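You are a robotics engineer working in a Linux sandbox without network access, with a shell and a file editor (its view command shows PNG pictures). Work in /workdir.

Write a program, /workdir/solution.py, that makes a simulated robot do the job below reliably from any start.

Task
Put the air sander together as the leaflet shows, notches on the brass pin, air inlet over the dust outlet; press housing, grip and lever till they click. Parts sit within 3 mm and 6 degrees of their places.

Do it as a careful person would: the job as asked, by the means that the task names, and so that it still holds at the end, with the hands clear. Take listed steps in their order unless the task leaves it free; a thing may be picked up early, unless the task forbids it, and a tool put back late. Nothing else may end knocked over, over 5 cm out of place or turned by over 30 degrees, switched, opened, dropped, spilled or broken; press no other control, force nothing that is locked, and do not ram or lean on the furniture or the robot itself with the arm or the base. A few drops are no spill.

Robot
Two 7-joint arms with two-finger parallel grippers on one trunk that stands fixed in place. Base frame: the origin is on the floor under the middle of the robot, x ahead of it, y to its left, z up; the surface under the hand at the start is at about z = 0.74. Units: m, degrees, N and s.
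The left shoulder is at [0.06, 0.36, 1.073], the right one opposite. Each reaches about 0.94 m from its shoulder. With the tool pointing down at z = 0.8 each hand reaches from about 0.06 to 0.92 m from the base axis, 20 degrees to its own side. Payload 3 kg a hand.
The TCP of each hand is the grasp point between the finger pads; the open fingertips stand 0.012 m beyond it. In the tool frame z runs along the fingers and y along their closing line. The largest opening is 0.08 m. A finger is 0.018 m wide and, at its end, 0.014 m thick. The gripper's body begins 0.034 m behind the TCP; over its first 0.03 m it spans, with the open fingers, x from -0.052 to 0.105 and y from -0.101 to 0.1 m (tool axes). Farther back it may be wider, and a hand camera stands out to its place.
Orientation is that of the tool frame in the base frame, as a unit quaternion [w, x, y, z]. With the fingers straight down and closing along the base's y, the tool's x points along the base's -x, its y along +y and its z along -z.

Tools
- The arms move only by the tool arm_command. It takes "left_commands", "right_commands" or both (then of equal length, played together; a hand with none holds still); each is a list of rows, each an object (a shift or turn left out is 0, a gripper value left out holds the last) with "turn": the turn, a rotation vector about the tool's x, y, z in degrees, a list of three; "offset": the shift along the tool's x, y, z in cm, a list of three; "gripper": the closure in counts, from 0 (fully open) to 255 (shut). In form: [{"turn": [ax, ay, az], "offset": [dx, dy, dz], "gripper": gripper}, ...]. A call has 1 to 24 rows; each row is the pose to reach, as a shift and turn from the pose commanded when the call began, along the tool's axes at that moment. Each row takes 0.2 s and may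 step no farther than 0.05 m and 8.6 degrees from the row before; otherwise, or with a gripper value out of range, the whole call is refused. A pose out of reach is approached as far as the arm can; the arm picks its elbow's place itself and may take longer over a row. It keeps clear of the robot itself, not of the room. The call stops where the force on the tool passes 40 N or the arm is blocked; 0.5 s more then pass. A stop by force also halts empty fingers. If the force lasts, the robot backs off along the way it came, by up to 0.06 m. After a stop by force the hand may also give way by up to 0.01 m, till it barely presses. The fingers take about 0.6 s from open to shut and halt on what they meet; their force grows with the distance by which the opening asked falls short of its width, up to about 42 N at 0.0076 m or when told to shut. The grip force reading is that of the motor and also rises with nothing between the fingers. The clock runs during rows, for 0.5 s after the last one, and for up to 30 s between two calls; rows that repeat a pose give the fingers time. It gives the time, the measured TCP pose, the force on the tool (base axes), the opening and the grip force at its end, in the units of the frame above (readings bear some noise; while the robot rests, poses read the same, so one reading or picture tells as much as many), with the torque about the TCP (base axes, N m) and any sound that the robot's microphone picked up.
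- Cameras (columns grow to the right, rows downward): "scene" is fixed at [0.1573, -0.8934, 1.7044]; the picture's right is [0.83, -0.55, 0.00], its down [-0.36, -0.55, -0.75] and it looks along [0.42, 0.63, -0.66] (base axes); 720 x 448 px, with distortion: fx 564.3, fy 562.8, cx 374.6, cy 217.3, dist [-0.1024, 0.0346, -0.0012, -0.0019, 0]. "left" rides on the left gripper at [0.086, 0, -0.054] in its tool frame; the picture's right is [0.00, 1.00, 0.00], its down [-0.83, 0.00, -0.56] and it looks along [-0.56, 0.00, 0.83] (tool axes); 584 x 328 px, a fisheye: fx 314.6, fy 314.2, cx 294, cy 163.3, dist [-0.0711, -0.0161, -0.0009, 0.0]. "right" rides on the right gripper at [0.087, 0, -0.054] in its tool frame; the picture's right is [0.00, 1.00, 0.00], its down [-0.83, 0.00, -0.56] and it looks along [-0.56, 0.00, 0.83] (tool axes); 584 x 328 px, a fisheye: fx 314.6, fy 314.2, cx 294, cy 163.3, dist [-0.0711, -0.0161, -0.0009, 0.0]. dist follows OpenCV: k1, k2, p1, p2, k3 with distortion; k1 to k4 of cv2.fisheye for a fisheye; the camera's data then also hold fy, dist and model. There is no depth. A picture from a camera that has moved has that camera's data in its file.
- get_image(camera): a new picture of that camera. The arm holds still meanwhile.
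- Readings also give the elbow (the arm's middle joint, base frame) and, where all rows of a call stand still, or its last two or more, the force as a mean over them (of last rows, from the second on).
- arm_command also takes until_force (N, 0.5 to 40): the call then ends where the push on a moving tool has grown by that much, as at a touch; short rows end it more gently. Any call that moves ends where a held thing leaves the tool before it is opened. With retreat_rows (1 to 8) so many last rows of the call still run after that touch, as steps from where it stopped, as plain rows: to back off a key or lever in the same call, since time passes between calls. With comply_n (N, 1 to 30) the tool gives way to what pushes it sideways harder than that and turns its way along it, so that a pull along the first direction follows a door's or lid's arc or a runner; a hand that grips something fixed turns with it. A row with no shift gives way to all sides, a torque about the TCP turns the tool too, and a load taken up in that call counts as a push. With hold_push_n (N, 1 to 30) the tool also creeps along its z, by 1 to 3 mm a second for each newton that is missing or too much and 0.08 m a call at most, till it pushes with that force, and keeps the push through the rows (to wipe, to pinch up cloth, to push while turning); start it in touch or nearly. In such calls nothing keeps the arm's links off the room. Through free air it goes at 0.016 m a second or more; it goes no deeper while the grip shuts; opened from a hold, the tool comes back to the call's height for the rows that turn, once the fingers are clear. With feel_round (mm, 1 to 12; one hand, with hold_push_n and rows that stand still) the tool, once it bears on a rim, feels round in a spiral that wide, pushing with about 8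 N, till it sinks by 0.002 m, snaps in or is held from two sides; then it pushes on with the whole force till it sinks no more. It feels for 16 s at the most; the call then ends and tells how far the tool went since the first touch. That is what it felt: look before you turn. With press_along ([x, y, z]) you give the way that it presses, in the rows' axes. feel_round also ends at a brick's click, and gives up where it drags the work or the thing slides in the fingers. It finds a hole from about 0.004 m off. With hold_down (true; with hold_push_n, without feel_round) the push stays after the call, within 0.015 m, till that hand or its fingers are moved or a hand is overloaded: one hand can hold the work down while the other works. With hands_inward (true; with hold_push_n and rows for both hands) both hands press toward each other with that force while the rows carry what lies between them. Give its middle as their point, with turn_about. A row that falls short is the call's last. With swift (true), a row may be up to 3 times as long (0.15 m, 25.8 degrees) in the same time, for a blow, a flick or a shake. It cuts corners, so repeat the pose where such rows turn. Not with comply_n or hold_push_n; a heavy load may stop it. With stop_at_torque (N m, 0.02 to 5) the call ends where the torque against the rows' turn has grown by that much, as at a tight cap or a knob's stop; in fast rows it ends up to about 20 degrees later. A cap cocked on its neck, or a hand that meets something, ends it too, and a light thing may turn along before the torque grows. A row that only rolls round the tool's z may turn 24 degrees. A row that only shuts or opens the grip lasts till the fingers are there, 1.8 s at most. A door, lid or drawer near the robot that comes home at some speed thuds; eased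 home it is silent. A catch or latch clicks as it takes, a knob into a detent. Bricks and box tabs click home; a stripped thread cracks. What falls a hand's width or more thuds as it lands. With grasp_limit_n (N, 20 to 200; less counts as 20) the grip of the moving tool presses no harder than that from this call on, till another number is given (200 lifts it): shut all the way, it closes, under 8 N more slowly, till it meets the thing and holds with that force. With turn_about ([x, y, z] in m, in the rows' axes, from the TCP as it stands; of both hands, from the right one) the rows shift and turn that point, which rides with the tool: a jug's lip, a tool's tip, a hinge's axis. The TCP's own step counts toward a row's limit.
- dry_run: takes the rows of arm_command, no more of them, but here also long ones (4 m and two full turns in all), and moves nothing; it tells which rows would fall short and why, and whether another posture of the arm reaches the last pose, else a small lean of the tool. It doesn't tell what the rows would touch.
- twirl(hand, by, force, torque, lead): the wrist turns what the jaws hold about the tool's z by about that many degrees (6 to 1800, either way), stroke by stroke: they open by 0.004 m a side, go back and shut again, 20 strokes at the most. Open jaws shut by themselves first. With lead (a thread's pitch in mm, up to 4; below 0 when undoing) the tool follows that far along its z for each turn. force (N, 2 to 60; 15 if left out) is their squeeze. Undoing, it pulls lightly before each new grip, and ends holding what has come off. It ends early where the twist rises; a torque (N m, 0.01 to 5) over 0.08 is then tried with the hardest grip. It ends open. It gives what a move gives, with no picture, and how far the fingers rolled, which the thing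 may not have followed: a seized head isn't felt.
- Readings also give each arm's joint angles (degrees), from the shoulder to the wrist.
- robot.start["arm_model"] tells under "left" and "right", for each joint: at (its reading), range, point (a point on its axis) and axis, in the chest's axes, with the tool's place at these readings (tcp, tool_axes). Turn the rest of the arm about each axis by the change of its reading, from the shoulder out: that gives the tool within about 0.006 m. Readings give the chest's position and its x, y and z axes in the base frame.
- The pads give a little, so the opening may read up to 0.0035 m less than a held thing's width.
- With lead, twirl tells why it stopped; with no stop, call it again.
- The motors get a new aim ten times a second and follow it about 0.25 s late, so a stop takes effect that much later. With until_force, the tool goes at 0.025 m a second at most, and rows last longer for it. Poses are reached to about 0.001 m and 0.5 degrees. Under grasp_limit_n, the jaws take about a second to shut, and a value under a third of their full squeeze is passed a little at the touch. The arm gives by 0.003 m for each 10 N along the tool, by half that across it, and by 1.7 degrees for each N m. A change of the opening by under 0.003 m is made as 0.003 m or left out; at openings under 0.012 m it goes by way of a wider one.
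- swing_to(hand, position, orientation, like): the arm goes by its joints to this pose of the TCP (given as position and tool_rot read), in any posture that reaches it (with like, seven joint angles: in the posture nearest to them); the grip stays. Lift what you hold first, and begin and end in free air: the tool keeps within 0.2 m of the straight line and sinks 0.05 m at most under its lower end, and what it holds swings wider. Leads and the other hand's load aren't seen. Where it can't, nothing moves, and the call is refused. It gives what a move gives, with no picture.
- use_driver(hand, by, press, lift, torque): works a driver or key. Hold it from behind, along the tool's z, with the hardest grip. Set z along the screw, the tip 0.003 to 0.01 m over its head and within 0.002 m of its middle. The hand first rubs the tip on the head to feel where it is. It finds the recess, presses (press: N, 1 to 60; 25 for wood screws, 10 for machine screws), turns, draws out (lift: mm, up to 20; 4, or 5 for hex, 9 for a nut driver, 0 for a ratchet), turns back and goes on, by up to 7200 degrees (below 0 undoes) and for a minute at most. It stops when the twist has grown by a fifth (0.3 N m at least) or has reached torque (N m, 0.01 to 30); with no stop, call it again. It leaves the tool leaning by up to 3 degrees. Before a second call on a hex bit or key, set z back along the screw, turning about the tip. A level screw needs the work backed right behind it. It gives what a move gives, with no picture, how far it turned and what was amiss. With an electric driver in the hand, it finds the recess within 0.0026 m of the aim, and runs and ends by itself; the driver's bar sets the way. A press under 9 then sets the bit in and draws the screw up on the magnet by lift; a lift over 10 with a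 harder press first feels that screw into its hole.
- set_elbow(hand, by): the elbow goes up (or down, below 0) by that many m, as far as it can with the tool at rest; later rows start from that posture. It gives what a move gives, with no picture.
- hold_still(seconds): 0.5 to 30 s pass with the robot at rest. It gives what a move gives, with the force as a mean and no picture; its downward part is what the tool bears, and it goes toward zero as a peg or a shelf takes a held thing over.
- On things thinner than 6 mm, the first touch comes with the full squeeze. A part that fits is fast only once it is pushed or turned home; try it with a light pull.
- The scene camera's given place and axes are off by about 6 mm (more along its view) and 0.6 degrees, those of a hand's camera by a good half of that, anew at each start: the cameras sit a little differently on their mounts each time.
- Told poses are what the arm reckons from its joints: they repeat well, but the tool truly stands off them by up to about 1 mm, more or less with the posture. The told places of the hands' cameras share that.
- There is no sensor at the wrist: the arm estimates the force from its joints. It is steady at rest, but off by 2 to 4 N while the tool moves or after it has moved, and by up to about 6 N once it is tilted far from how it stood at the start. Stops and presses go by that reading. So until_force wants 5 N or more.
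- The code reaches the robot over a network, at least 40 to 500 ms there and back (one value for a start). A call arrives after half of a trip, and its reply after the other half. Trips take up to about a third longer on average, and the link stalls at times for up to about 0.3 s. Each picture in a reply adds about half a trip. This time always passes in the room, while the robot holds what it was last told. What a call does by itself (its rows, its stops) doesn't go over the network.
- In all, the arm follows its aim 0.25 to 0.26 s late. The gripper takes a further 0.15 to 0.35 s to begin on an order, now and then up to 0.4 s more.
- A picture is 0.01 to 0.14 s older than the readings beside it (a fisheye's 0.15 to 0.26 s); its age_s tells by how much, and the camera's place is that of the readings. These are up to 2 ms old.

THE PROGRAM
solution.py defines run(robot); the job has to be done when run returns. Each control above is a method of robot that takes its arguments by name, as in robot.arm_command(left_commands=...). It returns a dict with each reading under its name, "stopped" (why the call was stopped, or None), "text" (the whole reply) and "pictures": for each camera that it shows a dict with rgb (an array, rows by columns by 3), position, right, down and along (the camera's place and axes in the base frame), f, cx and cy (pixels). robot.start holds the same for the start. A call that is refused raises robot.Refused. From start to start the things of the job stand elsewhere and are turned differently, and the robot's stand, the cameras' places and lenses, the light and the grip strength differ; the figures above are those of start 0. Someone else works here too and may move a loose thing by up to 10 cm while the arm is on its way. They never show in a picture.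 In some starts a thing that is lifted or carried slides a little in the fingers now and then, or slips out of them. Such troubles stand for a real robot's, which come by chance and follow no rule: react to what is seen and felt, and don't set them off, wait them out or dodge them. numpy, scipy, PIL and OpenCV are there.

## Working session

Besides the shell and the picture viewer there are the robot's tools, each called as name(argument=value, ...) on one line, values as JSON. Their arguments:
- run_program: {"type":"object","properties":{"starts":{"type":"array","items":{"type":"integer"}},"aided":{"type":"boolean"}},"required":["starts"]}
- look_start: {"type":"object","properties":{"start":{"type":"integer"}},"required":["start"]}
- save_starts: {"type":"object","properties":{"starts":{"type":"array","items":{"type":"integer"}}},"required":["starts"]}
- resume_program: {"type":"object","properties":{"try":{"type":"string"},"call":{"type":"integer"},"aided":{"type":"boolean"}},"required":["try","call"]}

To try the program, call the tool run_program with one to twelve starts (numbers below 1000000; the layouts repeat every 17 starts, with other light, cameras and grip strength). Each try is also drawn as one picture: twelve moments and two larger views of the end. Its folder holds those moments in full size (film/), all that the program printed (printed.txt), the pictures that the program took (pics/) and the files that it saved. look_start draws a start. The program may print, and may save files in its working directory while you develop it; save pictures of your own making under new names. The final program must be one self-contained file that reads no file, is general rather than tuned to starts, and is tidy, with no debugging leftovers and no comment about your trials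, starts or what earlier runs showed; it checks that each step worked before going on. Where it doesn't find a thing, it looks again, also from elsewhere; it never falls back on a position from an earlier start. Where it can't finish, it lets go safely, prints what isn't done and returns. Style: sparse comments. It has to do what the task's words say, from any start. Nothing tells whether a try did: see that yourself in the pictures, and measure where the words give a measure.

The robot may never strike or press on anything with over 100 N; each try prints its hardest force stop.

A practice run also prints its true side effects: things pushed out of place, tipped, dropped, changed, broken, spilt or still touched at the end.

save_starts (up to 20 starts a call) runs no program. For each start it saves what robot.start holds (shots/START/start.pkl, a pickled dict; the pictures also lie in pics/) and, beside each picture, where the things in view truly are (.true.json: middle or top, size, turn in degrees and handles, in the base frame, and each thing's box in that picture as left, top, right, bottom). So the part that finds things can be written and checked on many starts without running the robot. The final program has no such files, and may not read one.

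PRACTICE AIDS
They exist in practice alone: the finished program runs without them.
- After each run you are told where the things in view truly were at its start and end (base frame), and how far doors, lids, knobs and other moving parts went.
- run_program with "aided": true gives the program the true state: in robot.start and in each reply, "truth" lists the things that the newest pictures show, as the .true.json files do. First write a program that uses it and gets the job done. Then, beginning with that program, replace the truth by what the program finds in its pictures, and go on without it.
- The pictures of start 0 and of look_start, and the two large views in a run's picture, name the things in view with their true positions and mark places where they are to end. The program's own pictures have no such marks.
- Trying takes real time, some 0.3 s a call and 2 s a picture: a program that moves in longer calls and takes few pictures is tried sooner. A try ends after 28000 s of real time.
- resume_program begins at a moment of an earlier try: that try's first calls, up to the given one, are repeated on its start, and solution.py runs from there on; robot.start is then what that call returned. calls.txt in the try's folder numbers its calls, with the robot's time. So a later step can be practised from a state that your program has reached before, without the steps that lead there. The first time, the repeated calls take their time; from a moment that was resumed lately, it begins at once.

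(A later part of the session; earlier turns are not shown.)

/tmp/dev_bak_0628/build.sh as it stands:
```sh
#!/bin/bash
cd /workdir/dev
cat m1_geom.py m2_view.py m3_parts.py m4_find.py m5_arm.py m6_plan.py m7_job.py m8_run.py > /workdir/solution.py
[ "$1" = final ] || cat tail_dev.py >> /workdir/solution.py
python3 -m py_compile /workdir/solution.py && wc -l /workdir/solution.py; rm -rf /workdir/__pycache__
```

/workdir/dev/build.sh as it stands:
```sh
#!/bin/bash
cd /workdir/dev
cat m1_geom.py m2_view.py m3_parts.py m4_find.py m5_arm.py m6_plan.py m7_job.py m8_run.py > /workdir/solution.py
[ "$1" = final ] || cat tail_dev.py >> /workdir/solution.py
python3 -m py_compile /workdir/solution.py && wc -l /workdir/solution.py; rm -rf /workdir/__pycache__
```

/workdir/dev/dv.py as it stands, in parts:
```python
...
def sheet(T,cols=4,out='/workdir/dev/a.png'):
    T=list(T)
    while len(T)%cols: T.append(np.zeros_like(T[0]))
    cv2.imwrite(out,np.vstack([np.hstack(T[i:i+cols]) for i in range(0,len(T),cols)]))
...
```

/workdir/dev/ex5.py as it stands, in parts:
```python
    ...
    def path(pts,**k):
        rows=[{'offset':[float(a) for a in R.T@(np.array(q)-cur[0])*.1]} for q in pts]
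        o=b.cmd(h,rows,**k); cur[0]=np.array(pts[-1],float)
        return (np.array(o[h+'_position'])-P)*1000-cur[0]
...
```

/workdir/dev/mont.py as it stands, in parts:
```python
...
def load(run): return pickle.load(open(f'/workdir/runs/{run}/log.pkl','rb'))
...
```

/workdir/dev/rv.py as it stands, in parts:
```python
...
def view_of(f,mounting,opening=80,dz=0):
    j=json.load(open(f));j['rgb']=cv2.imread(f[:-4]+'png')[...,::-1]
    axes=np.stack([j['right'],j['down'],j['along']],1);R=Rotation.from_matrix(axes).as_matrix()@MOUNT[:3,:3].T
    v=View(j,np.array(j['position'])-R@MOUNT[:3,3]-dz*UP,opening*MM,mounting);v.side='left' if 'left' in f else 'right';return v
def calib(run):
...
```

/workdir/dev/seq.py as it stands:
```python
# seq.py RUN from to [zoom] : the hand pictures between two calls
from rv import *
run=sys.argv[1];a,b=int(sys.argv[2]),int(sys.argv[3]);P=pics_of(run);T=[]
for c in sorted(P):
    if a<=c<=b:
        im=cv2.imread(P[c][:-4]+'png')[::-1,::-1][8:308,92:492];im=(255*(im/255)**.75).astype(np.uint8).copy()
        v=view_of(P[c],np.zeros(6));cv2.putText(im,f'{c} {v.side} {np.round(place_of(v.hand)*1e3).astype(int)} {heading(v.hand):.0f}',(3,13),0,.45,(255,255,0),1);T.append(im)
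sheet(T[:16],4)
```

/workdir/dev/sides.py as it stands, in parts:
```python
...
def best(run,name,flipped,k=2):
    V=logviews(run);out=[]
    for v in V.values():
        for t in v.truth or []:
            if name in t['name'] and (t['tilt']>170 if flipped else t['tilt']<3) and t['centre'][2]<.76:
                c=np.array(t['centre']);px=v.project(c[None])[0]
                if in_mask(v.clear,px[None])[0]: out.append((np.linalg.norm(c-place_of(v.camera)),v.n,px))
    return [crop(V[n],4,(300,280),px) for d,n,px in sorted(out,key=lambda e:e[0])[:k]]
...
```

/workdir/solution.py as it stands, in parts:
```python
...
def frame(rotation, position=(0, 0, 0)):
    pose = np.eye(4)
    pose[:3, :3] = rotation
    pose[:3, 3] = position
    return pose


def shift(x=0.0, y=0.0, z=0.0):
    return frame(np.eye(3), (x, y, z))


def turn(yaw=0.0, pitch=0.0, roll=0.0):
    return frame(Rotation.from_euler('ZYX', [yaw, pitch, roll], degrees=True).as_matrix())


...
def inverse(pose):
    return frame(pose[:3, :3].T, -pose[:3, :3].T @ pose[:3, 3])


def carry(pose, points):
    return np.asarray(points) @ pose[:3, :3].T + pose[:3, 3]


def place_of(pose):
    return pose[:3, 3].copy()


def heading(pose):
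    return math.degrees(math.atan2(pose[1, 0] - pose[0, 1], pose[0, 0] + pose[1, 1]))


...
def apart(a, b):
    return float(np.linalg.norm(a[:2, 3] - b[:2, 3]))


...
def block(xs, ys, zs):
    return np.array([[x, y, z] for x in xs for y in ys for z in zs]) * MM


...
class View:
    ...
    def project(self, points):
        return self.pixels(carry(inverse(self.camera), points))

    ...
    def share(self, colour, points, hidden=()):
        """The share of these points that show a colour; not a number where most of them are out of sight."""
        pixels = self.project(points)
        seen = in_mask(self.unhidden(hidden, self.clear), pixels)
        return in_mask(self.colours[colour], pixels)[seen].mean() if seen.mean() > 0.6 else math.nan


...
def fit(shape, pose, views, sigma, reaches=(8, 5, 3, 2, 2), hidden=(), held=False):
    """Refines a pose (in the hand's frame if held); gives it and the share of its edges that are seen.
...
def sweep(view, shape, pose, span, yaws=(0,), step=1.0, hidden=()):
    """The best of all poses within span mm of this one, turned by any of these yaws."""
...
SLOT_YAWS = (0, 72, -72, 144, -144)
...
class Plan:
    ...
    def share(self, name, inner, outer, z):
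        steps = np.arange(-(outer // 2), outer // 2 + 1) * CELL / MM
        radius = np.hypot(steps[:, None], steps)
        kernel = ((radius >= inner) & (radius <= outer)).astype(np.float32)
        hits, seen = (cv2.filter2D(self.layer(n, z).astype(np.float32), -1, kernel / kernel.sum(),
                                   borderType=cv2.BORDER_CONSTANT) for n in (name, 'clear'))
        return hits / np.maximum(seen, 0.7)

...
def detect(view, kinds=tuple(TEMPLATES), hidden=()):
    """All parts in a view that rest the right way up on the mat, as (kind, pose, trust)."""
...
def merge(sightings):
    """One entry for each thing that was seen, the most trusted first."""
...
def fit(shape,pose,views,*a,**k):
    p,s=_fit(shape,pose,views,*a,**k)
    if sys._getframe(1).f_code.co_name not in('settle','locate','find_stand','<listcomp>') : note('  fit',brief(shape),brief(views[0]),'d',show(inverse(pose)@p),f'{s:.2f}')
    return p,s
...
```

run_program(starts=[0,2,4,6,9,10,12,15], aided=true)

```text
start 0: the program ran to its end; ended at 1550 s after 847 calls; force stops 0; side effects: none; picture: runs/038_start0/film.png
truly, at the start (base frame, m): sander base middle [0.656, -0.051, 0.788], turned -99.0 degrees; end plate middle [0.563, 0.099, 0.745], turned -100.0 degrees; end plate middle [0.541, 0.342, 0.745], turned 62.0 degrees; motor cylinder middle [0.654, 0.23, 0.753], turned -79.0 degrees; slotted rotor middle [0.746, 0.102, 0.753], turned -36.0 degrees; rotor vane middle [0.789, -0.114, 0.759], turned -89.0 degrees; rotor vane middle [0.79, -0.154, 0.759], turned -89.0 degrees; rotor vane middle [0.791, -0.194, 0.759], turned -89.0 degrees; rotor vane middle [0.792, -0.234, 0.759], turned -89.0 degrees; rotor vane middle [0.792, -0.274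, 0.759], turned -89.0 degrees; ball bearing middle [0.737, 0.24, 0.744], turned 42.0 degrees; sander housing middle [0.502, -0.186, 0.774], turned 83.0 degrees; palm grip middle [0.802, 0.321, 0.749], turned 60.0 degrees; throttle lever middle [0.832, -0.37, 0.746], turned 162.0 degrees; lever rest middle [0.7, -0.285, 0.747], turned -90.0 degrees; vane stand middle [0.791, -0.194, 0.747], turned -89.0 degrees
truly, at the end (base frame, m): sander base middle [0.657, -0.051, 0.788], turned -99.0 degrees; sander housing middle [0.654, -0.067, 0.814], turned -99.0 degrees; palm grip middle [0.659, -0.039, 0.842], turned 94.0 degrees; throttle lever middle [0.655, -0.061, 0.852], turned -99.0 degrees
test drop: plate 201
the plate has slipped out of the fingers
test drop: rotor 200
the rotor has slipped out of the fingers
test drop: vane 200
the vane has slipped out of the fingers
test drop: grip 201
the grip has slipped out of the fingers
test drop: lever 200
the lever has slipped out of the fingers
the sander is assembled
calls 847 clock 1549.5

start 2: the program ran to its end; ended at 1408 s after 853 calls; force stops 0; side effects: none; picture: runs/038_start2/film.png
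truly, at the start (base frame, m): sander base middle [0.495, -0.155, 0.788], turned -135.0 degrees; end plate middle [0.376, 0.228, 0.745], turned -152.0 degrees; end plate middle [0.626, 0.077, 0.745], turned -8.0 degrees; motor cylinder middle [0.392, 0.05, 0.753], turned -110.0 degrees; slotted rotor middle [0.592, -0.014, 0.753], turned 92.0 degrees; rotor vane middle [0.701, -0.225, 0.759], turned -92.0 degrees; rotor vane middle [0.699, -0.265, 0.759], turned -92.0 degrees; rotor vane middle [0.698, -0.305, 0.759], turned -92.0 degrees; rotor vane middle [0.697, -0.345, 0.759], turned -92.0 degrees; rotor vane middle [0.695, -0.385, 0.759], turned -92.0 degrees; ball bearing middle [0.519, 0.029, 0.744], turned 36.0 degrees; sander housing middle [0.426, -0.353, 0.774], turned 62.0 degrees; palm grip middle [0.731, 0.105, 0.749], turned 139.0 degrees; throttle lever middle [0.673, -0.125, 0.746], turned -157.0 degrees; lever rest middle [0.6, -0.385, 0.747], turned -90.0 degrees; vane stand middle [0.698, -0.305, 0.747], turned -92.0 degrees
truly, at the end (base frame, m): sander base middle [0.495, -0.155, 0.788], turned -135.0 degrees; sander housing middle [0.484, -0.167, 0.814], turned -135.0 degrees; palm grip middle [0.504, -0.147, 0.842], turned -176.0 degrees; throttle lever middle [0.488, -0.163, 0.852], turned -135.0 degrees; lever rest middle [0.6, -0.385, 0.747], turned -90.0 degrees
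test drop: cylinder 200
the cylinder has slipped out of the fingers
test drop: vane 200
the vane has slipped out of the fingers
the vane has slid in the fingers
test drop: plate 201
the plate has slipped out of the fingers
test drop: housing 200
the housing has slipped out of the fingers
test drop: grip 201
the grip has slipped out of the fingers
the sander is assembled
calls 853 clock 1407.5

start 4: the program ran to its end; ended at 1293 s after 776 calls; force stops 0; side effects: none; picture: runs/038_start4/film.png
truly, at the start (base frame, m): sander base middle [0.422, 0.061, 0.788], turned 167.0 degrees; end plate middle [0.794, 0.375, 0.745], turned -135.0 degrees; end plate middle [0.484, 0.425, 0.745], turned -61.0 degrees; motor cylinder middle [0.555, 0.32, 0.753], turned -99.0 degrees; slotted rotor middle [0.69, 0.153, 0.753], turned -17.0 degrees; rotor vane middle [0.661, 0.003, 0.759], turned -120.0 degrees; rotor vane middle [0.641, -0.031, 0.759], turned -120.0 degrees; rotor vane middle [0.621, -0.066, 0.759], turned -120.0 degrees; rotor vane middle [0.601, -0.101, 0.759], turned -120.0 degrees; rotor vane middle [0.582, -0.136, 0.759], turned -120.0 degrees; ball bearing middle [0.631, 0.21, 0.744], turned 143.0 degrees; sander housing middle [0.375, -0.119, 0.774], turned -162.0 degrees; palm grip middle [0.69, 0.312, 0.749], turned 5.0 degrees; throttle lever middle [0.683, -0.245, 0.746], turned -11.0 degrees; lever rest middle [0.6, -0.235, 0.747], turned -90.0 degrees; vane stand middle [0.621, -0.066, 0.747], turned -120.0 degrees
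truly, at the end (base frame, m): sander base middle [0.423, 0.061, 0.788], turned 167.0 degrees; sander housing middle [0.406, 0.065, 0.814], turned 167.0 degrees; palm grip middle [0.434, 0.058, 0.842], turned 107.0 degrees; throttle lever middle [0.413, 0.063, 0.852], turned 167.0 degrees
test drop: plate 200
the plate has slipped out of the fingers
the rotor is not where it was
test drop: bearing 200
the bearing has slipped out of the fingers
test drop: housing 200
the housing has slipped out of the fingers
test drop: grip 200
the grip has slipped out of the fingers
test drop: lever 200
the lever has slipped out of the fingers
the sander is assembled
calls 776 clock 1293.3

start 6: the program ran to its end; ended at 1839 s after 889 calls; force stops 0; side effects: none; picture: runs/038_start6/film.png
truly, at the start (base frame, m): sander base middle [0.653, 0.038, 0.788], turned -84.0 degrees; end plate middle [0.768, 0.02, 0.745], turned -166.0 degrees; end plate middle [0.492, 0.168, 0.745], turned 178.0 degrees; motor cylinder middle [0.734, 0.191, 0.753], turned 32.0 degrees; slotted rotor middle [0.587, 0.179, 0.753], turned -70.0 degrees; rotor vane middle [0.83, -0.053, 0.759], turned -88.0 degrees; rotor vane middle [0.831, -0.093, 0.759], turned -88.0 degrees; rotor vane middle [0.832, -0.133, 0.759], turned -88.0 degrees; rotor vane middle [0.833, -0.173, 0.759], turned -88.0 degrees; rotor vane middle [0.834, -0.213, 0.759], turned -88.0 degrees; ball bearing middle [0.713, 0.377, 0.744], turned -119.0 degrees; sander housing middle [0.705, -0.126, 0.774], turned -108.0 degrees; palm grip middle [0.832, 0.316, 0.749], turned -171.0 degrees; throttle lever middle [0.575, -0.202, 0.746], turned -104.0 degrees; lever rest middle [0.75, -0.235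, 0.747], turned -90.0 degrees; vane stand middle [0.832, -0.133, 0.747], turned -88.0 degrees
truly, at the end (base frame, m): sander base middle [0.654, 0.038, 0.788], turned -84.0 degrees; sander housing middle [0.655, 0.021, 0.814], turned -84.0 degrees; palm grip middle [0.652, 0.05, 0.842], turned -172.0 degrees; throttle lever middle [0.655, 0.028, 0.852], turned -84.0 degrees
the plate has slipped out of the fingers
test drop: plate 200
the plate has slipped out of the fingers
test drop: rotor 200
the rotor has slipped out of the fingers
test drop: cylinder 200
the cylinder has slipped out of the fingers
the vane has slipped out of the fingers
the plate has slipped out of the fingers
test drop: grip 200
the grip has slipped out of the fingers
test drop: lever 200
the lever has slipped out of the fingers
the lever has slipped out of the fingers
the sander is assembled
calls 889 clock 1838.3

start 9: the program ran to its end; ended at 1681 s after 1030 calls; force stops 0; side effects: none; picture: runs/038_start9/film.png
truly, at the start (base frame, m): sander base middle [0.531, -0.077, 0.788], turned -85.0 degrees; end plate middle [0.503, 0.184, 0.745], turned 126.0 degrees; end plate middle [0.411, 0.241, 0.745], turned 82.0 degrees; motor cylinder middle [0.691, -0.043, 0.753], turned -9.0 degrees; slotted rotor middle [0.669, 0.117, 0.753], turned 26.0 degrees; rotor vane middle [0.689, -0.188, 0.759], turned -88.0 degrees; rotor vane middle [0.69, -0.228, 0.759], turned -88.0 degrees; rotor vane middle [0.692, -0.268, 0.759], turned -88.0 degrees; rotor vane middle [0.693, -0.308, 0.759], turned -88.0 degrees; rotor vane middle [0.695, -0.348, 0.759], turned -88.0 degrees; ball bearing middle [0.576, 0.246, 0.744], turned -126.0 degrees; sander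 housing middle [0.572, -0.234, 0.774], turned 130.0 degrees; palm grip middle [0.583, 0.08, 0.749], turned 148.0 degrees; throttle lever middle [0.777, -0.31, 0.746], turned -13.0 degrees; lever rest middle [0.6, -0.335, 0.747], turned -90.0 degrees; vane stand middle [0.692, -0.268, 0.747], turned -88.0 degrees
truly, at the end (base frame, m): sander base middle [0.532, -0.077, 0.788], turned -85.0 degrees; sander housing middle [0.534, -0.094, 0.814], turned -84.0 degrees; palm grip middle [0.531, -0.065, 0.842], turned 157.0 degrees; throttle lever middle [0.533, -0.087, 0.852], turned -84.0 degrees; lever rest middle [0.6, -0.335, 0.747], turned -90.0 degrees
the fingers missed the plate
the plate has slid in the fingers
test drop: rotor 200
the rotor has slipped out of the fingers
test drop: cylinder 200
the cylinder has slipped out of the fingers
the cylinder has slipped out of the fingers
test drop: vane 200
the vane has slipped out of the fingers
test drop: plate 200
the plate has slipped out of the fingers
test drop: bearing 200
the bearing has slipped out of the fingers
the bearing has slipped out of the fingers
test drop: housing 200
the housing has slipped out of the fingers
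test drop: grip 200
the grip has slipped out of the fingers
the sander is assembled
calls 1030 clock 1680.6

start 10: the program ran to its end; ended at 1620 s after 983 calls; force stops 0; side effects: none; picture: runs/038_start10/film.png
truly, at the start (base frame, m): sander base middle [0.474, 0.075, 0.788], turned -162.0 degrees; end plate middle [0.522, 0.235, 0.745], turned 128.0 degrees; end plate middle [0.634, 0.304, 0.745], turned 8.0 degrees; motor cylinder middle [0.72, 0.318, 0.753], turned -93.0 degrees; slotted rotor middle [0.395, 0.372, 0.753], turned 9.0 degrees; rotor vane middle [0.679, -0.028, 0.759], turned -85.0 degrees; rotor vane middle [0.683, -0.068, 0.759], turned -85.0 degrees; rotor vane middle [0.687, -0.108, 0.759], turned -85.0 degrees; rotor vane middle [0.69, -0.148, 0.759], turned -85.0 degrees; rotor vane middle [0.694, -0.188, 0.759], turned -85.0 degrees; ball bearing middle [0.675, 0.401, 0.744], turned -149.0 degrees; sander housing middle [0.682, 0.1, 0.774], turned -100.0 degrees; palm grip middle [0.549, 0.425, 0.749], turned 107.0 degrees; throttle lever middle [0.669, -0.279, 0.746], turned 80.0 degrees; lever rest middle [0.6, -0.235, 0.747], turned -90.0 degrees; vane stand middle [0.687, -0.108, 0.747], turned -85.0 degrees
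truly, at the end (base frame, m): sander base middle [0.475, 0.075, 0.788], turned -162.0 degrees; sander housing middle [0.459, 0.07, 0.814], turned -162.0 degrees; palm grip middle [0.486, 0.079, 0.842], turned 21.0 degrees; throttle lever middle [0.465, 0.072, 0.852], turned -162.0 degrees
test drop: plate 200
the plate has slipped out of the fingers
test drop: rotor 200
the rotor has slipped out of the fingers
test drop: vane 200
the vane has slipped out of the fingers
test drop: vane 200
the vane has slipped out of the fingers
the plate has slipped out of the fingers
test drop: bearing 200
the bearing has slipped out of the fingers
the base cannot be found
test drop: grip 200
the grip has slipped out of the fingers
test drop: lever 200
the lever has slipped out of the fingers
the sander is assembled
calls 983 clock 1619.8

start 12: the program ran to its end; ended at 1488 s after 853 calls; force stops 0; side effects: none; picture: runs/038_start12/film.png
truly, at the start (base frame, m): sander base middle [0.607, -0.075, 0.788], turned 178.0 degrees; end plate middle [0.496, 0.106, 0.745], turned -156.0 degrees; end plate middle [0.744, 0.016, 0.745], turned 126.0 degrees; motor cylinder middle [0.71, 0.144, 0.753], turned 126.0 degrees; slotted rotor middle [0.789, 0.25, 0.753], turned -115.0 degrees; rotor vane middle [0.762, -0.063, 0.759], turned -92.0 degrees; rotor vane middle [0.761, -0.103, 0.759], turned -92.0 degrees; rotor vane middle [0.759, -0.143, 0.759], turned -92.0 degrees; rotor vane middle [0.758, -0.183, 0.759], turned -92.0 degrees; rotor vane middle [0.756, -0.223, 0.759], turned -92.0 degrees; ball bearing middle [0.58, 0.056, 0.744], turned 143.0 degrees; sander housing middle [0.658, -0.222, 0.774], turned -1.0 degrees; palm grip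 middle [0.479, 0.279, 0.749], turned 131.0 degrees; throttle lever middle [0.442, -0.257, 0.746], turned 8.0 degrees; lever rest middle [0.7, -0.335, 0.747], turned -90.0 degrees; vane stand middle [0.759, -0.143, 0.747], turned -92.0 degrees
truly, at the end (base frame, m): sander base middle [0.608, -0.075, 0.788], turned 178.0 degrees; sander housing middle [0.591, -0.074, 0.814], turned 178.0 degrees; palm grip middle [0.62, -0.075, 0.842], turned 175.0 degrees; throttle lever middle [0.598, -0.074, 0.852], turned 178.0 degrees
test drop: rotor 200
the rotor has slipped out of the fingers
test drop: cylinder 200
the cylinder has slipped out of the fingers
test drop: vane 200
the vane has slipped out of the fingers
test drop: housing 200
the housing has slipped out of the fingers
test drop: grip 200
the grip has slipped out of the fingers
test drop: lever 200
the lever has slipped out of the fingers
the sander is assembled
calls 853 clock 1487.9

start 15: the program ran to its end; ended at 1422 s after 831 calls; force stops 0; side effects: none; picture: runs/038_start15/film.png
truly, at the start (base frame, m): sander base middle [0.698, 0.005, 0.788], turned -93.0 degrees; end plate middle [0.548, -0.017, 0.745], turned -145.0 degrees; end plate middle [0.723, 0.219, 0.745], turned 156.0 degrees; motor cylinder middle [0.617, 0.261, 0.753], turned -70.0 degrees; slotted rotor middle [0.56, 0.055, 0.753], turned 88.0 degrees; rotor vane middle [0.827, -0.112, 0.759], turned -85.0 degrees; rotor vane middle [0.83, -0.152, 0.759], turned -85.0 degrees; rotor vane middle [0.833, -0.192, 0.759], turned -85.0 degrees; rotor vane middle [0.837, -0.231, 0.759], turned -85.0 degrees; rotor vane middle [0.84, -0.271, 0.759], turned -85.0 degrees; ball bearing middle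 [0.835, 0.07, 0.744], turned -122.0 degrees; sander housing middle [0.609, -0.173, 0.774], turned 114.0 degrees; palm grip middle [0.739, 0.336, 0.749], turned 12.0 degrees; throttle lever middle [0.631, -0.33, 0.746], turned -12.0 degrees; lever rest middle [0.75, -0.285, 0.747], turned -90.0 degrees; vane stand middle [0.833, -0.192, 0.747], turned -85.0 degrees
truly, at the end (base frame, m): sander base middle [0.698, 0.005, 0.788], turned -93.0 degrees; sander housing middle [0.698, -0.012, 0.814], turned -92.0 degrees; palm grip middle [0.699, 0.017, 0.842], turned 15.0 degrees; throttle lever middle [0.698, -0.005, 0.852], turned -92.0 degrees
test drop: rotor 200
the rotor has slipped out of the fingers
test drop: cylinder 200
the cylinder has slipped out of the fingers
test drop: vane 200
the vane has slipped out of the fingers
test drop: housing 200
the housing has slipped out of the fingers
the grip is not where it was
test drop: grip 200
the grip has slipped out of the fingers
the sander is assembled
calls 831 clock 1422.3
```

```bash
cd /workdir/dev; for r in ../runs/038_*; do python3 fin.py $(basename $r); done; grep -c "CHAOS doubt" ../runs/038_*/trace.txt | tr '\n' ' '; echo; for r in ../runs/038_*; do awk -v r=$(basename $r) '/> find_base/{s=$1} /find_base/&&/X/{print r,"FAIL",s,$1}' $r/trace.txt; done; n=$(grep -n "X find_base" ../runs/038_start10/trace.txt | head -1 | cut -d: -f1); sed -n "$((n-22)),$((n+25))p" ../runs/038_start10/trace.txt | sed 's/ 0\.0 0\.0\]/]/g; s/  */ /g' | cut -c1-130
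```

```text
038_start0 12 bea1/0 pla1/-1 pla1/-1 cyl1/0 gri1/0 van1/4 van2/2 van0/2 van0/2 van1/1 hou0/0 rot1/2
038_start10 12 bea1/0 pla1/0 pla1/1 cyl0/0 gri1/0 van1/0 van1/0 van1/0 van1/0 van1/0 hou0/0 rot0/0
038_start12 12 bea1/0 pla1/1 pla1/1 cyl1/3 gri1/0 van1/1 van1/1 van0/1 van1/1 van1/1 hou0/0 rot1/1
038_start15 12 bea1/0 pla1/0 pla1/0 cyl1/0 gri1/0 van1/1 van1/0 van2/0 van1/1 van1/0 hou1/1 rot1/0
038_start2 12 bea1/0 pla1/-1 pla1/0 cyl1/1 gri1/0 van1/0 van0/0 van1/0 van2/0 van1/0 hou1/0 rot1/0
038_start4 12 bea1/0 pla1/0 pla1/-2 cyl1/-1 gri1/0 van0/-1 van1/0 van0/-1 van1/0 van1/-1 hou1/0 rot1/0
038_start6 12 bea1/0 pla1/0 pla1/-1 cyl0/0 gri1/0 van1/0 van2/-3 van2/-1 van2/0 van1/0 hou0/0 rot1/-1
038_start9 12 bea1/0 pla1/1 pla0/-1 cyl1/1 gri0/0 van1/1 van1/0 van1/1 van0/1 van1/0 hou1/1 rot1/1
../runs/038_start0/trace.txt:2 ../runs/038_start10/trace.txt:4 ../runs/038_start12/trace.txt:3 ../runs/038_start15/trace.txt:2 ../runs/038_start2/trace.txt:3 ../runs/038_start4/trace.txt:5 ../runs/038_start6/trace.txt:3 ../runs/038_start9/trace.txt:4 
038_start10 FAIL 720 738
 690 = advance -> True
 690 > advance housing
 690 > find housing
 690 > inspect housing[684.64 127.66 740.00 | -100.0]
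 694 settle housing -> ([685.45 128.01 740.00 | -100.1] 0.88)
 694 = inspect -> True
 694 = find -> housing[685.45 128.01 740.00 | -100.1]
 694 > align_cylinder 
 698 fit base_edges view698 d [-0.08 -0.41 0.00 | 0.1] 1.00
 701 = lower 2.50 7 [ 0 0 1000] -> 0.08
 704 > pick housing[685.45 128.01 740.00 | -100.1] left Grip([0.00 0.00 48.00 | 10.0] w57/80 c0.4 0)
 709 settle housing -> ([685.93 128.51 740.00 | -99.5] 0.69)
 712 = lower 2.50 7 [ 0 0 1000] -> 0.38
 714 fit housing_edges view714 d [0.49 -0.07 0.00 | -0.1 0.0 -0.0] 0.93
 715 CHAOS doubt
 715 > insert left housing 0
 715 > aim_point left housing 0
 720 fit <lambda> view720 d [0.46 0.01 -1.16 | 0.2 -0.3 0.0] 0.95
 720 fit <lambda> view720 d [0.08 0.01 -1.20 | 0.2 -0.9 0.0] 0.97
 720 fit base_edges view720 d [-3.76 -10.97 0.00 | 0.0] 1.00
 720 fit base_edges view720 d [-0.93 -2.49 0.00 | 0.0] 1.00
 720 > find_base left
 738 X find_base Trouble('the base cannot be found')
 738 X aim_point Trouble('the base cannot be found')
 738 X insert Trouble('the base cannot be found')
 738 X advance Trouble('the base cannot be found')
 738 > put_aside left
 742 ! stopped in row 16 (left hand): the force on the tool changed by as much as was asked; the commanded pose now lies on the ro
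 742 = lower 1.00 6 -> 7.38
 744 > advance housing
 744 > examine housing
 749 fit base_edges view749 d [-3.88 -11.23 0.00 | -0.1] 1.00
 749 fit fitted_edges view749 d [0.10 -0.02 -0.67 | 0.6 0.0 0.1] 0.11
 753 fit base_edges view753 d [0.03 -0.12 0.00 | -0.1] 1.00
 753 fit fitted_edges view753 d [0.01 0.02 0.37 | 0.3 0.2 -2.2] 0.09
 757 fit base_edges view757 d [-0.08 0.26 0.00 | 0.1] 1.00
 757 fit fitted_edges view757 d [-0.00 -0.03 0.01 | -0.0 -0.0 0.0] 0.00
 757 > find housing
 757 > inspect housing[416.01 -148.63 740.00 | -99.7]
 762 settle housing -> ([416.05 -142.07 740.00 | -99.7] 0.87)
 762 = inspect -> True
 762 = find -> housing[416.05 -142.07 740.00 | -99.7]
 762 > align_cylinder 
 767 fit base_edges view767 d [0.24 0.02 0.00 | -0.0] 1.00
 770 = lower 2.50 7 [ 0 0 1000] -> -0.22
 773 > pick housing[416.05 -142.07 740.00 | -99.7] left Grip([0.00 0.00 48.00 | 10.0] w57/80 c0.4 0)
 778 settle housing -> ([416.48 -142.19 740.00 | -99.7] 0.75)
 781 = lower 2.50 7 [ 0 0 1000] -> 0.38
```

```bash
cd /workdir/dev; ./build.sh final; cp ../solution.py final_v3.py; diff final_v2.py final_v3.py | grep -c '^[<>]'; grep -n -i "truth\|open(\|pickle\|debug\|chaos\|TODO" ../solution.py; rm -f ../runs/034_*/log.pkl ../runs/036_*/log.pkl
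```

```text
2308 /workdir/solution.py
44
```

run_program(starts=[133,134,135,136,137,138,139,140,141,142,143,144], aided=false)

```text
start 133: the program ran to its end; ended at 1086 s after 646 calls; force stops 0; side effects: none; picture: runs/039_start133/film.png
truly, at the start (base frame, m): sander base middle [0.675, -0.044, 0.788], turned -103.0 degrees; end plate middle [0.646, 0.105, 0.745], turned 151.0 degrees; end plate middle [0.801, 0.01, 0.745], turned 36.0 degrees; motor cylinder middle [0.901, 0.27, 0.753], turned 105.0 degrees; slotted rotor middle [0.857, 0.091, 0.753], turned 51.0 degrees; rotor vane middle [0.825, -0.192, 0.759], turned -81.0 degrees; rotor vane middle [0.831, -0.231, 0.759], turned -81.0 degrees; rotor vane middle [0.837, -0.271, 0.759], turned -81.0 degrees; rotor vane middle [0.843, -0.31, 0.759], turned -81.0 degrees; rotor vane middle [0.85, -0.35, 0.759], turned -81.0 degrees; ball bearing middle [0.738, 0.071, 0.744], turned -4.0 degrees; sander housing middle [0.656, -0.23, 0.774], turned 57.0 degrees; palm grip middle [0.563, 0.151, 0.749], turned -178.0 degrees; throttle lever middle [0.641, -0.402, 0.746], turned 124.0 degrees; lever rest middle [0.75, -0.385, 0.747], turned -90.0 degrees; vane stand middle [0.837, -0.271, 0.747], turned -81.0 degrees
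truly, at the end (base frame, m): sander base middle [0.654, -0.022, 0.788], turned -104.0 degrees; end plate middle [0.657, -0.011, 0.785], turned -104.0 degrees; end plate middle [0.657, -0.011, 0.821], turned -104.0 degrees; motor cylinder middle [0.657, -0.01, 0.803], turned -104.0 degrees; ball bearing middle [0.657, -0.011, 0.83], turned 27.0 degrees; sander housing middle [0.65, -0.038, 0.814], turned -104.0 degrees; palm grip middle [0.657, -0.011, 0.842], turned 169.0 degrees; throttle lever middle [0.651, -0.032, 0.852], turned -104.0 degrees
the base is not where it was
the sander is assembled

start 134: the program ran to its end; ended at 1127 s after 552 calls; force stops 0; side effects: none; picture: runs/039_start134/film.png
truly, at the start (base frame, m): sander base middle [0.698, 0.005, 0.788], turned -93.0 degrees; end plate middle [0.548, -0.017, 0.745], turned -145.0 degrees; end plate middle [0.723, 0.219, 0.745], turned 156.0 degrees; motor cylinder middle [0.617, 0.261, 0.753], turned -70.0 degrees; slotted rotor middle [0.56, 0.055, 0.753], turned 88.0 degrees; rotor vane middle [0.827, -0.112, 0.759], turned -85.0 degrees; rotor vane middle [0.83, -0.152, 0.759], turned -85.0 degrees; rotor vane middle [0.833, -0.192, 0.759], turned -85.0 degrees; rotor vane middle [0.837, -0.231, 0.759], turned -85.0 degrees; rotor vane middle [0.84, -0.271, 0.759], turned -85.0 degrees; ball bearing middle [0.835, 0.07, 0.744], turned -122.0 degrees; sander housing middle [0.609, -0.173, 0.774], turned 114.0 degrees; palm grip middle [0.739, 0.336, 0.749], turned 12.0 degrees; throttle lever middle [0.631, -0.33, 0.746], turned -12.0 degrees; lever rest middle [0.75, -0.285, 0.747], turned -90.0 degrees; vane stand middle [0.833, -0.192, 0.747], turned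 -85.0 degrees
truly, at the end (base frame, m): sander base middle [0.699, 0.005, 0.788], turned -92.0 degrees; sander housing middle [0.698, -0.012, 0.814], turned -92.0 degrees; palm grip middle [0.699, 0.017, 0.842], turned 9.0 degrees; throttle lever middle [0.698, -0.005, 0.852], turned -92.0 degrees
the sander is assembled

start 135: the program ran to its end; ended at 1105 s after 601 calls; force stops 0; side effects: none; picture: runs/039_start135/film.png
truly, at the start (base frame, m): sander base middle [0.612, -0.092, 0.788], turned -91.0 degrees; end plate middle [0.78, 0.055, 0.745], turned 110.0 degrees; end plate middle [0.659, 0.202, 0.745], turned -84.0 degrees; motor cylinder middle [0.494, -0.1, 0.753], turned 56.0 degrees; slotted rotor middle [0.728, -0.05, 0.753], turned -104.0 degrees; rotor vane middle [0.751, -0.188, 0.759], turned -87.0 degrees; rotor vane middle [0.753, -0.228, 0.759], turned -87.0 degrees; rotor vane middle [0.755, -0.268, 0.759], turned -87.0 degrees; rotor vane middle [0.758, -0.308, 0.759], turned -87.0 degrees; rotor vane middle [0.76, -0.348, 0.759], turned -87.0 degrees; ball bearing middle [0.762, 0.227, 0.744], turned 128.0 degrees; sander housing middle [0.491, -0.253, 0.774], turned 155.0 degrees; palm grip middle [0.689, 0.068, 0.749], turned -132.0 degrees; throttle lever middle [0.788, -0.091, 0.746], turned -78.0 degrees; lever rest middle [0.65, -0.335, 0.747], turned -90.0 degrees; vane stand middle [0.755, -0.268, 0.747], turned -87.0 degrees
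truly, at the end (base frame, m): sander base middle [0.613, -0.092, 0.788], turned -91.0 degrees; end plate middle [0.613, -0.08, 0.821], turned -91.0 degrees; end plate middle [0.613, -0.08, 0.785], turned -90.0 degrees; motor cylinder middle [0.613, -0.08, 0.803], turned -91.0 degrees; ball bearing middle [0.613, -0.08, 0.831], turned 82.0 degrees; sander housing middle [0.612, -0.108, 0.814], turned -91.0 degrees; palm grip middle [0.613, -0.08, 0.842], turned -132.0 degrees; throttle lever middle [0.612, -0.102, 0.852], turned -90.0 degrees
the housing is not where it was
the sander is assembled

start 136: the program ran to its end; ended at 956 s after 576 calls; force stops 0; side effects: none; picture: runs/039_start136/film.png
truly, at the start (base frame, m): sander base middle [0.656, -0.051, 0.788], turned -99.0 degrees; end plate middle [0.563, 0.099, 0.745], turned -100.0 degrees; end plate middle [0.541, 0.342, 0.745], turned 62.0 degrees; motor cylinder middle [0.654, 0.23, 0.753], turned -79.0 degrees; slotted rotor middle [0.746, 0.102, 0.753], turned -36.0 degrees; rotor vane middle [0.789, -0.114, 0.759], turned -89.0 degrees; rotor vane middle [0.79, -0.154, 0.759], turned -89.0 degrees; rotor vane middle [0.791, -0.194, 0.759], turned -89.0 degrees; rotor vane middle [0.792, -0.234, 0.759], turned -89.0 degrees; rotor vane middle [0.792, -0.274, 0.759], turned -89.0 degrees; ball bearing middle [0.737, 0.24, 0.744], turned 42.0 degrees; sander housing middle [0.502, -0.186, 0.774], turned 83.0 degrees; palm grip middle [0.802, 0.321, 0.749], turned 60.0 degrees; throttle lever middle [0.832, -0.37, 0.746], turned 162.0 degrees; lever rest middle [0.7, -0.285, 0.747], turned -90.0 degrees; vane stand middle [0.791, -0.194, 0.747], turned -89.0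 degrees
truly, at the end (base frame, m): sander base middle [0.657, -0.052, 0.788], turned -99.0 degrees; sander housing middle [0.654, -0.068, 0.814], turned -99.0 degrees; palm grip middle [0.659, -0.04, 0.842], turned 51.0 degrees; throttle lever middle [0.655, -0.062, 0.852], turned -98.0 degrees
the sander is assembled

start 137: the program ran to its end; ended at 1178 s after 621 calls; force stops 0; side effects: none; picture: runs/039_start137/film.png
truly, at the start (base frame, m): sander base middle [0.404, 0.088, 0.788], turned 85.0 degrees; end plate middle [0.752, 0.33, 0.745], turned 152.0 degrees; end plate middle [0.583, 0.157, 0.745], turned -105.0 degrees; motor cylinder middle [0.482, 0.285, 0.753], turned 42.0 degrees; slotted rotor middle [0.725, 0.231, 0.753], turned -118.0 degrees; rotor vane middle [0.671, -0.01, 0.759], turned -85.0 degrees; rotor vane middle [0.674, -0.05, 0.759], turned -85.0 degrees; rotor vane middle [0.677, -0.09, 0.759], turned -85.0 degrees; rotor vane middle [0.681, -0.13, 0.759], turned -85.0 degrees; rotor vane middle [0.684, -0.17, 0.759], turned -85.0 degrees; ball bearing middle [0.408, 0.255, 0.744], turned -19.0 degrees; sander housing middle [0.424, -0.199, 0.774], turned -107.0 degrees; palm grip middle [0.61, 0.336, 0.749], turned 19.0 degrees; throttle lever middle [0.652, -0.332, 0.746], turned 0.0 degrees; lever rest middle [0.6, -0.235, 0.747], turned -90.0 degrees; vane stand middle [0.677, -0.09, 0.747], turned -85.0 degrees
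truly, at the end (base frame, m): sander base middle [0.405, 0.088, 0.788], turned 85.0 degrees; sander housing middle [0.407, 0.105, 0.814], turned 84.0 degrees; palm grip middle [0.404, 0.076, 0.842], turned -31.0 degrees; throttle lever middle [0.406, 0.098, 0.852], turned 85.0 degrees
the plate has slipped out of the fingers
the rotor is not where it was
the rotor does not go on
the sander is assembled

start 138: the program ran to its end; ended at 928 s after 527 calls; force stops 0; side effects: none; picture: runs/039_start138/film.png
truly, at the start (base frame, m): sander base middle [0.495, -0.155, 0.788], turned -135.0 degrees; end plate middle [0.376, 0.228, 0.745], turned -152.0 degrees; end plate middle [0.626, 0.077, 0.745], turned -8.0 degrees; motor cylinder middle [0.392, 0.05, 0.753], turned -110.0 degrees; slotted rotor middle [0.592, -0.014, 0.753], turned 92.0 degrees; rotor vane middle [0.701, -0.225, 0.759], turned -92.0 degrees; rotor vane middle [0.699, -0.265, 0.759], turned -92.0 degrees; rotor vane middle [0.698, -0.305, 0.759], turned -92.0 degrees; rotor vane middle [0.697, -0.345, 0.759], turned -92.0 degrees; rotor vane middle [0.695, -0.385, 0.759], turned -92.0 degrees; ball bearing middle [0.519, 0.029, 0.744], turned 36.0 degrees; sander housing middle [0.426, -0.353, 0.774], turned 62.0 degrees; palm grip middle [0.731, 0.105, 0.749], turned 139.0 degrees; throttle lever middle [0.673, -0.125, 0.746], turned -157.0 degrees; lever rest middle [0.6, -0.385, 0.747], turned -90.0 degrees; vane stand middle [0.698, -0.305, 0.747], turned -92.0 degrees
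truly, at the end (base frame, m): sander base middle [0.496, -0.155, 0.788], turned -135.0 degrees; sander housing middle [0.484, -0.167, 0.814], turned -135.0 degrees; palm grip middle [0.504, -0.147, 0.842], turned 94.0 degrees; throttle lever middle [0.488, -0.163, 0.852], turned -135.0 degrees; lever rest middle [0.6, -0.385, 0.747], turned -90.0 degrees
the sander is assembled

start 139: the program ran to its end; ended at 874 s after 523 calls; force stops 0; side effects: none; picture: runs/039_start139/film.png
truly, at the start (base frame, m): sander base middle [0.507, 0.096, 0.788], turned -49.0 degrees; end plate middle [0.799, 0.306, 0.745], turned -41.0 degrees; end plate middle [0.565, 0.25, 0.745], turned -25.0 degrees; motor cylinder middle [0.646, 0.044, 0.753], turned 97.0 degrees; slotted rotor middle [0.485, 0.319, 0.753], turned 104.0 degrees; rotor vane middle [0.751, -0.129, 0.759], turned -89.0 degrees; rotor vane middle [0.751, -0.169, 0.759], turned -89.0 degrees; rotor vane middle [0.751, -0.209, 0.759], turned -89.0 degrees; rotor vane middle [0.752, -0.249, 0.759], turned -89.0 degrees; rotor vane middle [0.752, -0.289, 0.759], turned -89.0 degrees; ball bearing middle [0.639, 0.131, 0.744], turned 48.0 degrees; sander housing middle [0.7, -0.04, 0.774], turned -4.0 degrees; palm grip middle [0.741, 0.212, 0.749], turned -156.0 degrees; throttle lever middle [0.614, -0.204, 0.746], turned 101.0 degrees; lever rest middle [0.65, -0.285, 0.747], turned -90.0 degrees; vane stand middle [0.751, -0.209, 0.747], turned -89.0 degrees
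truly, at the end (base frame, m): sander base middle [0.507, 0.096, 0.788], turned -49.0 degrees; sander housing middle [0.518, 0.083, 0.814], turned -49.0 degrees; palm grip middle [0.499, 0.105, 0.842], turned -160.0 degrees; throttle lever middle [0.514, 0.088, 0.852], turned -49.0 degrees
the sander is assembled

start 140: the program ran to its end; ended at 926 s after 536 calls; force stops 0; side effects: none; picture: runs/039_start140/film.png
truly, at the start (base frame, m): sander base middle [0.422, 0.061, 0.788], turned 167.0 degrees; end plate middle [0.794, 0.375, 0.745], turned -135.0 degrees; end plate middle [0.484, 0.425, 0.745], turned -61.0 degrees; motor cylinder middle [0.555, 0.32, 0.753], turned -99.0 degrees; slotted rotor middle [0.69, 0.153, 0.753], turned -17.0 degrees; rotor vane middle [0.661, 0.003, 0.759], turned -120.0 degrees; rotor vane middle [0.641, -0.031, 0.759], turned -120.0 degrees; rotor vane middle [0.621, -0.066, 0.759], turned -120.0 degrees; rotor vane middle [0.601, -0.101, 0.759], turned -120.0 degrees; rotor vane middle [0.582, -0.136, 0.759], turned -120.0 degrees; ball bearing middle [0.631, 0.21, 0.744], turned 143.0 degrees; sander housing middle [0.375, -0.119, 0.774], turned -162.0 degrees; palm grip middle [0.69, 0.312, 0.749], turned 5.0 degrees; throttle lever middle [0.683, -0.245, 0.746], turned -11.0 degrees; vane stand middle [0.621, -0.066, 0.747], turned -120.0 degrees; lever rest middle [0.6, -0.235, 0.747], turned -90.0 degrees
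truly, at the end (base frame, m): sander base middle [0.423, 0.061, 0.788], turned 166.0 degrees; sander housing middle [0.406, 0.065, 0.814], turned 167.0 degrees; palm grip middle [0.434, 0.059, 0.842], turned -8.0 degrees; throttle lever middle [0.413, 0.064, 0.852], turned 167.0 degrees
the cylinder is not where it was
the sander is assembled

start 141: the program ran to its end; ended at 923 s after 559 calls; force stops 0; side effects: none; picture: runs/039_start141/film.png
truly, at the start (base frame, m): sander base middle [0.511, 0.048, 0.788], turned -85.0 degrees; end plate middle [0.712, 0.266, 0.745], turned -48.0 degrees; end plate middle [0.696, 0.444, 0.745], turned -6.0 degrees; motor cylinder middle [0.778, 0.178, 0.753], turned 28.0 degrees; slotted rotor middle [0.643, 0.176, 0.753], turned 172.0 degrees; rotor vane middle [0.802, -0.061, 0.759], turned -92.0 degrees; rotor vane middle [0.801, -0.101, 0.759], turned -92.0 degrees; rotor vane middle [0.799, -0.141, 0.759], turned -92.0 degrees; rotor vane middle [0.798, -0.181, 0.759], turned -92.0 degrees; rotor vane middle [0.796, -0.221, 0.759], turned -92.0 degrees; ball bearing middle [0.633, 0.262, 0.744], turned -158.0 degrees; sander housing middle [0.725, 0.068, 0.774], turned 88.0 degrees; palm grip middle [0.543, 0.2, 0.749], turned 13.0 degrees; throttle lever middle [0.64, 0.043, 0.746], turned -105.0 degrees; lever rest middle [0.7, -0.235, 0.747], turned -90.0 degrees; vane stand middle [0.799, -0.141, 0.747], turned -92.0 degrees
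truly, at the end (base frame, m): sander base middle [0.511, 0.048, 0.788], turned -85.0 degrees; sander housing middle [0.513, 0.031, 0.814], turned -84.0 degrees; palm grip middle [0.51, 0.059, 0.842], turned 16.0 degrees; throttle lever middle [0.513, 0.038, 0.852], turned -84.0 degrees
the sander is assembled

start 142: the program ran to its end; ended at 1598 s after 790 calls; force stops 0; side effects: none; picture: runs/039_start142/film.png
truly, at the start (base frame, m): sander base middle [0.653, 0.038, 0.788], turned -84.0 degrees; end plate middle [0.768, 0.02, 0.745], turned -166.0 degrees; end plate middle [0.492, 0.168, 0.745], turned 178.0 degrees; motor cylinder middle [0.734, 0.191, 0.753], turned 32.0 degrees; slotted rotor middle [0.587, 0.179, 0.753], turned -70.0 degrees; rotor vane middle [0.83, -0.053, 0.759], turned -88.0 degrees; rotor vane middle [0.831, -0.093, 0.759], turned -88.0 degrees; rotor vane middle [0.832, -0.133, 0.759], turned -88.0 degrees; rotor vane middle [0.833, -0.173, 0.759], turned -88.0 degrees; rotor vane middle [0.834, -0.213, 0.759], turned -88.0 degrees; ball bearing middle [0.713, 0.377, 0.744], turned -119.0 degrees; sander housing middle [0.705, -0.126, 0.774], turned -108.0 degrees; palm grip middle [0.832, 0.316, 0.749], turned -171.0 degrees; throttle lever middle [0.575, -0.202, 0.746], turned -104.0 degrees; lever rest middle [0.75, -0.235, 0.747], turned -90.0 degrees; vane stand middle [0.832, -0.133, 0.747], turned -88.0 degrees
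truly, at the end (base frame, m): sander base middle [0.654, 0.038, 0.788], turned -84.0 degrees; sander housing middle [0.656, 0.021, 0.814], turned -84.0 degrees; palm grip middle [0.653, 0.05, 0.842], turned 149.0 degrees; throttle lever middle [0.655, 0.028, 0.852], turned -84.0 degrees
the plate has slipped out of the fingers
the rotor is not where it was
the bearing has slid in the fingers
the lever has slipped out of the fingers
the sander is assembled

start 143: the program ran to its end; ended at 1101 s after 583 calls; force stops 0; side effects: none; picture: runs/039_start143/film.png
truly, at the start (base frame, m): sander base middle [0.529, -0.007, 0.788], turned 4.0 degrees; end plate middle [0.542, 0.243, 0.745], turned 11.0 degrees; end plate middle [0.522, 0.114, 0.745], turned 76.0 degrees; motor cylinder middle [0.677, 0.107, 0.753], turned 123.0 degrees; slotted rotor middle [0.675, 0.266, 0.753], turned -123.0 degrees; rotor vane middle [0.793, -0.157, 0.759], turned -82.0 degrees; rotor vane middle [0.799, -0.197, 0.759], turned -82.0 degrees; rotor vane middle [0.804, -0.236, 0.759], turned -82.0 degrees; rotor vane middle [0.81, -0.276, 0.759], turned -82.0 degrees; rotor vane middle [0.816, -0.315, 0.759], turned -82.0 degrees; ball bearing middle [0.753, 0.138, 0.744], turned 29.0 degrees; sander housing middle [0.549, -0.181, 0.774], turned 152.0 degrees; palm grip middle [0.587, 0.392, 0.749], turned 93.0 degrees; throttle lever middle [0.673, 0.02, 0.746], turned -114.0 degrees; lever rest middle [0.7, -0.285, 0.747], turned -90.0 degrees; vane stand middle [0.804, -0.236, 0.747], turned -82.0 degrees
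truly, at the end (base frame, m): sander base middle [0.53, -0.007, 0.788], turned 4.0 degrees; sander housing middle [0.546, -0.006, 0.814], turned 4.0 degrees; palm grip middle [0.518, -0.008, 0.842], turned 98.0 degrees; throttle lever middle [0.54, -0.007, 0.852], turned 5.0 degrees
the vane has slipped out of the fingers
the sander is assembled

start 144: the program ran to its end; ended at 1064 s after 647 calls; force stops 0; side effects: none; picture: runs/039_start144/film.png
truly, at the start (base frame, m): sander base middle [0.63, 0.027, 0.788], turned -73.0 degrees; end plate middle [0.37, 0.348, 0.745], turned 38.0 degrees; end plate middle [0.441, 0.155, 0.745], turned -171.0 degrees; motor cylinder middle [0.496, 0.071, 0.753], turned 149.0 degrees; slotted rotor middle [0.581, -0.178, 0.753], turned -72.0 degrees; rotor vane middle [0.682, -0.108, 0.759], turned -90.0 degrees; rotor vane middle [0.682, -0.148, 0.759], turned -90.0 degrees; rotor vane middle [0.682, -0.188, 0.759], turned -90.0 degrees; rotor vane middle [0.683, -0.228, 0.759], turned -90.0 degrees; rotor vane middle [0.683, -0.268, 0.759], turned -90.0 degrees; ball bearing middle [0.584, 0.423, 0.744], turned 67.0 degrees; sander housing middle [0.412, 0.022, 0.774], turned 88.0 degrees; palm grip middle [0.571, 0.303, 0.749], turned -135.0 degrees; throttle lever middle [0.727, -0.386, 0.746], turned 20.0 degrees; lever rest middle [0.6, -0.285, 0.747], turned -90.0 degrees; vane stand middle [0.682, -0.188, 0.747], turned -90.0 degrees
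truly, at the end (base frame, m): sander base middle [0.631, 0.027, 0.788], turned -73.0 degrees; sander housing middle [0.636, 0.011, 0.814], turned -73.0 degrees; palm grip middle [0.628, 0.039, 0.842], turned -162.0 degrees; throttle lever middle [0.634, 0.018, 0.852], turned -73.0 degrees; lever rest middle [0.6, -0.285, 0.747], turned -90.0 degrees
the cylinder is not where it was
the cylinder has slipped out of the fingers
the sander is assembled
```

```bash
cd /workdir/dev; cmp ../solution.py final_v3.py && cmp ../solution.py ../runs/039_start144/solution.py && echo "solution.py is the tested file"
cat > chk.py <<'E'
from rv import *
A=[];B=[]
for run in sorted(os.path.basename(r) for r in glob.glob('/workdir/runs/039_*')):
    P,cal,base=calib(run);last=base;best=None;top=None
    for c in sorted(P):
        s='left' if 'left' in os.path.basename(P[c]) else 'right'
        j=json.load(open(P[c]))
        if c<100 or j['position'][2]>1.0: continue
        v=view_of(P[c],cal[s][0],14,cal[s][1])
        if apart(v.hand,last)>.09 or v.hand[2,3]<.85: continue
        g=sweep(v,base_edges,last,9,step=1.5);p,sh=fit(base_edges,g,[v],(3,3,0,0,0,1),(6,3,2))
        if sh<.7:
            d=merge(detect(v,('base',)))
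            if not d: continue
            p,sh=fit(base_edges,frame(last[:3,:3],place_of(d[0][1])),[v],(3,3,0,0,0,1),(6,3,2))
            if sh<.7: continue
        last=p
        r,s2=fit(rotor_edges,p@shift(z=.05),[v],(1,1,0,0,0,3),(4,3,2))
        if s2>.7 and apart(v.hand,p)<.04 and v.hand[2,3]<.92:
            red=[v.share('red',carry(r@turn(y),block(np.linspace(9.5,15,8),(0,),(25,)))) for y in SLOT_YAWS]
            key=(sum(x>.6 for x in red),-v.hand[2,3].round(2),c)
            if best is None or key>best[0]: best=(key,v,p,heading(inverse(p)@r))
        b,s3=fit(bearing_edges,p@shift(z=.086),[v],(1,1,1,0,0,0),(4,3,2))
        if s3>.5 and (top is None or v.hand[2,3]<top[1].hand[2,3]+.004): top=(c,v,p)
    def crop(v,p,z,label):
        q=v.project(carry(p,np.array([[0,0,z]])))[0];k=3.0;M=np.array([[-k,0,130+k*q[0]],[0,-k,115+k*q[1]]])
        im=cv2.warpAffine((255*(v.image.clip(0,255)/255)**.8)[...,::-1].astype(np.uint8),M,(260,230),flags=cv2.INTER_CUBIC);cv2.putText(im,label,(3,13),0,.45,(255,255,0),1);return im
    print(run,'slots red',best[0][0],'call',best[0][2],'rotor turn',round(best[3],1))
    A.append(crop(best[1],best[2],.072,f'{run[4:]} c{best[0][2]}'));B.append(crop(top[1],top[2],.08,f'{run[4:]} c{top[0]}') if top else np.zeros((230,260,3),np.uint8))
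sheet(A[:6]+B[:6]+A[6:]+B[6:],6,'/workdir/dev/c.png')
E
timeout 550 python3 chk.py; python3 seq.py 038_start10 720 738
```

```text
solution.py is the tested fileTraceback (most recent call last):
  File "/workdir/dev/chk.py", line 4, in <module>
    P,cal,base=calib(run);last=base;best=None;top=None
               ~~~~~^^^^^
  File "/workdir/dev/rv.py", line 25, in calib
    b,s=calibrate_camera(views,[p@turn(yaw) for p in poses],base@turn(yaw));out[side]=(m,b[2,3]-TABLE);base=on_table('base',b[:2,3],heading(b))
        ~~~~~~~~~~~~~~~~^^^^^^^^^^^^^^^^^^^^^^^^^^^^^^^^^^^^^^^^^^^^^^^^^^^
  File "m4_find.py", line 333, in calibrate_camera
    mounting = views[0].mounting
               ~~~~~^^^
IndexError: list index out of range
```

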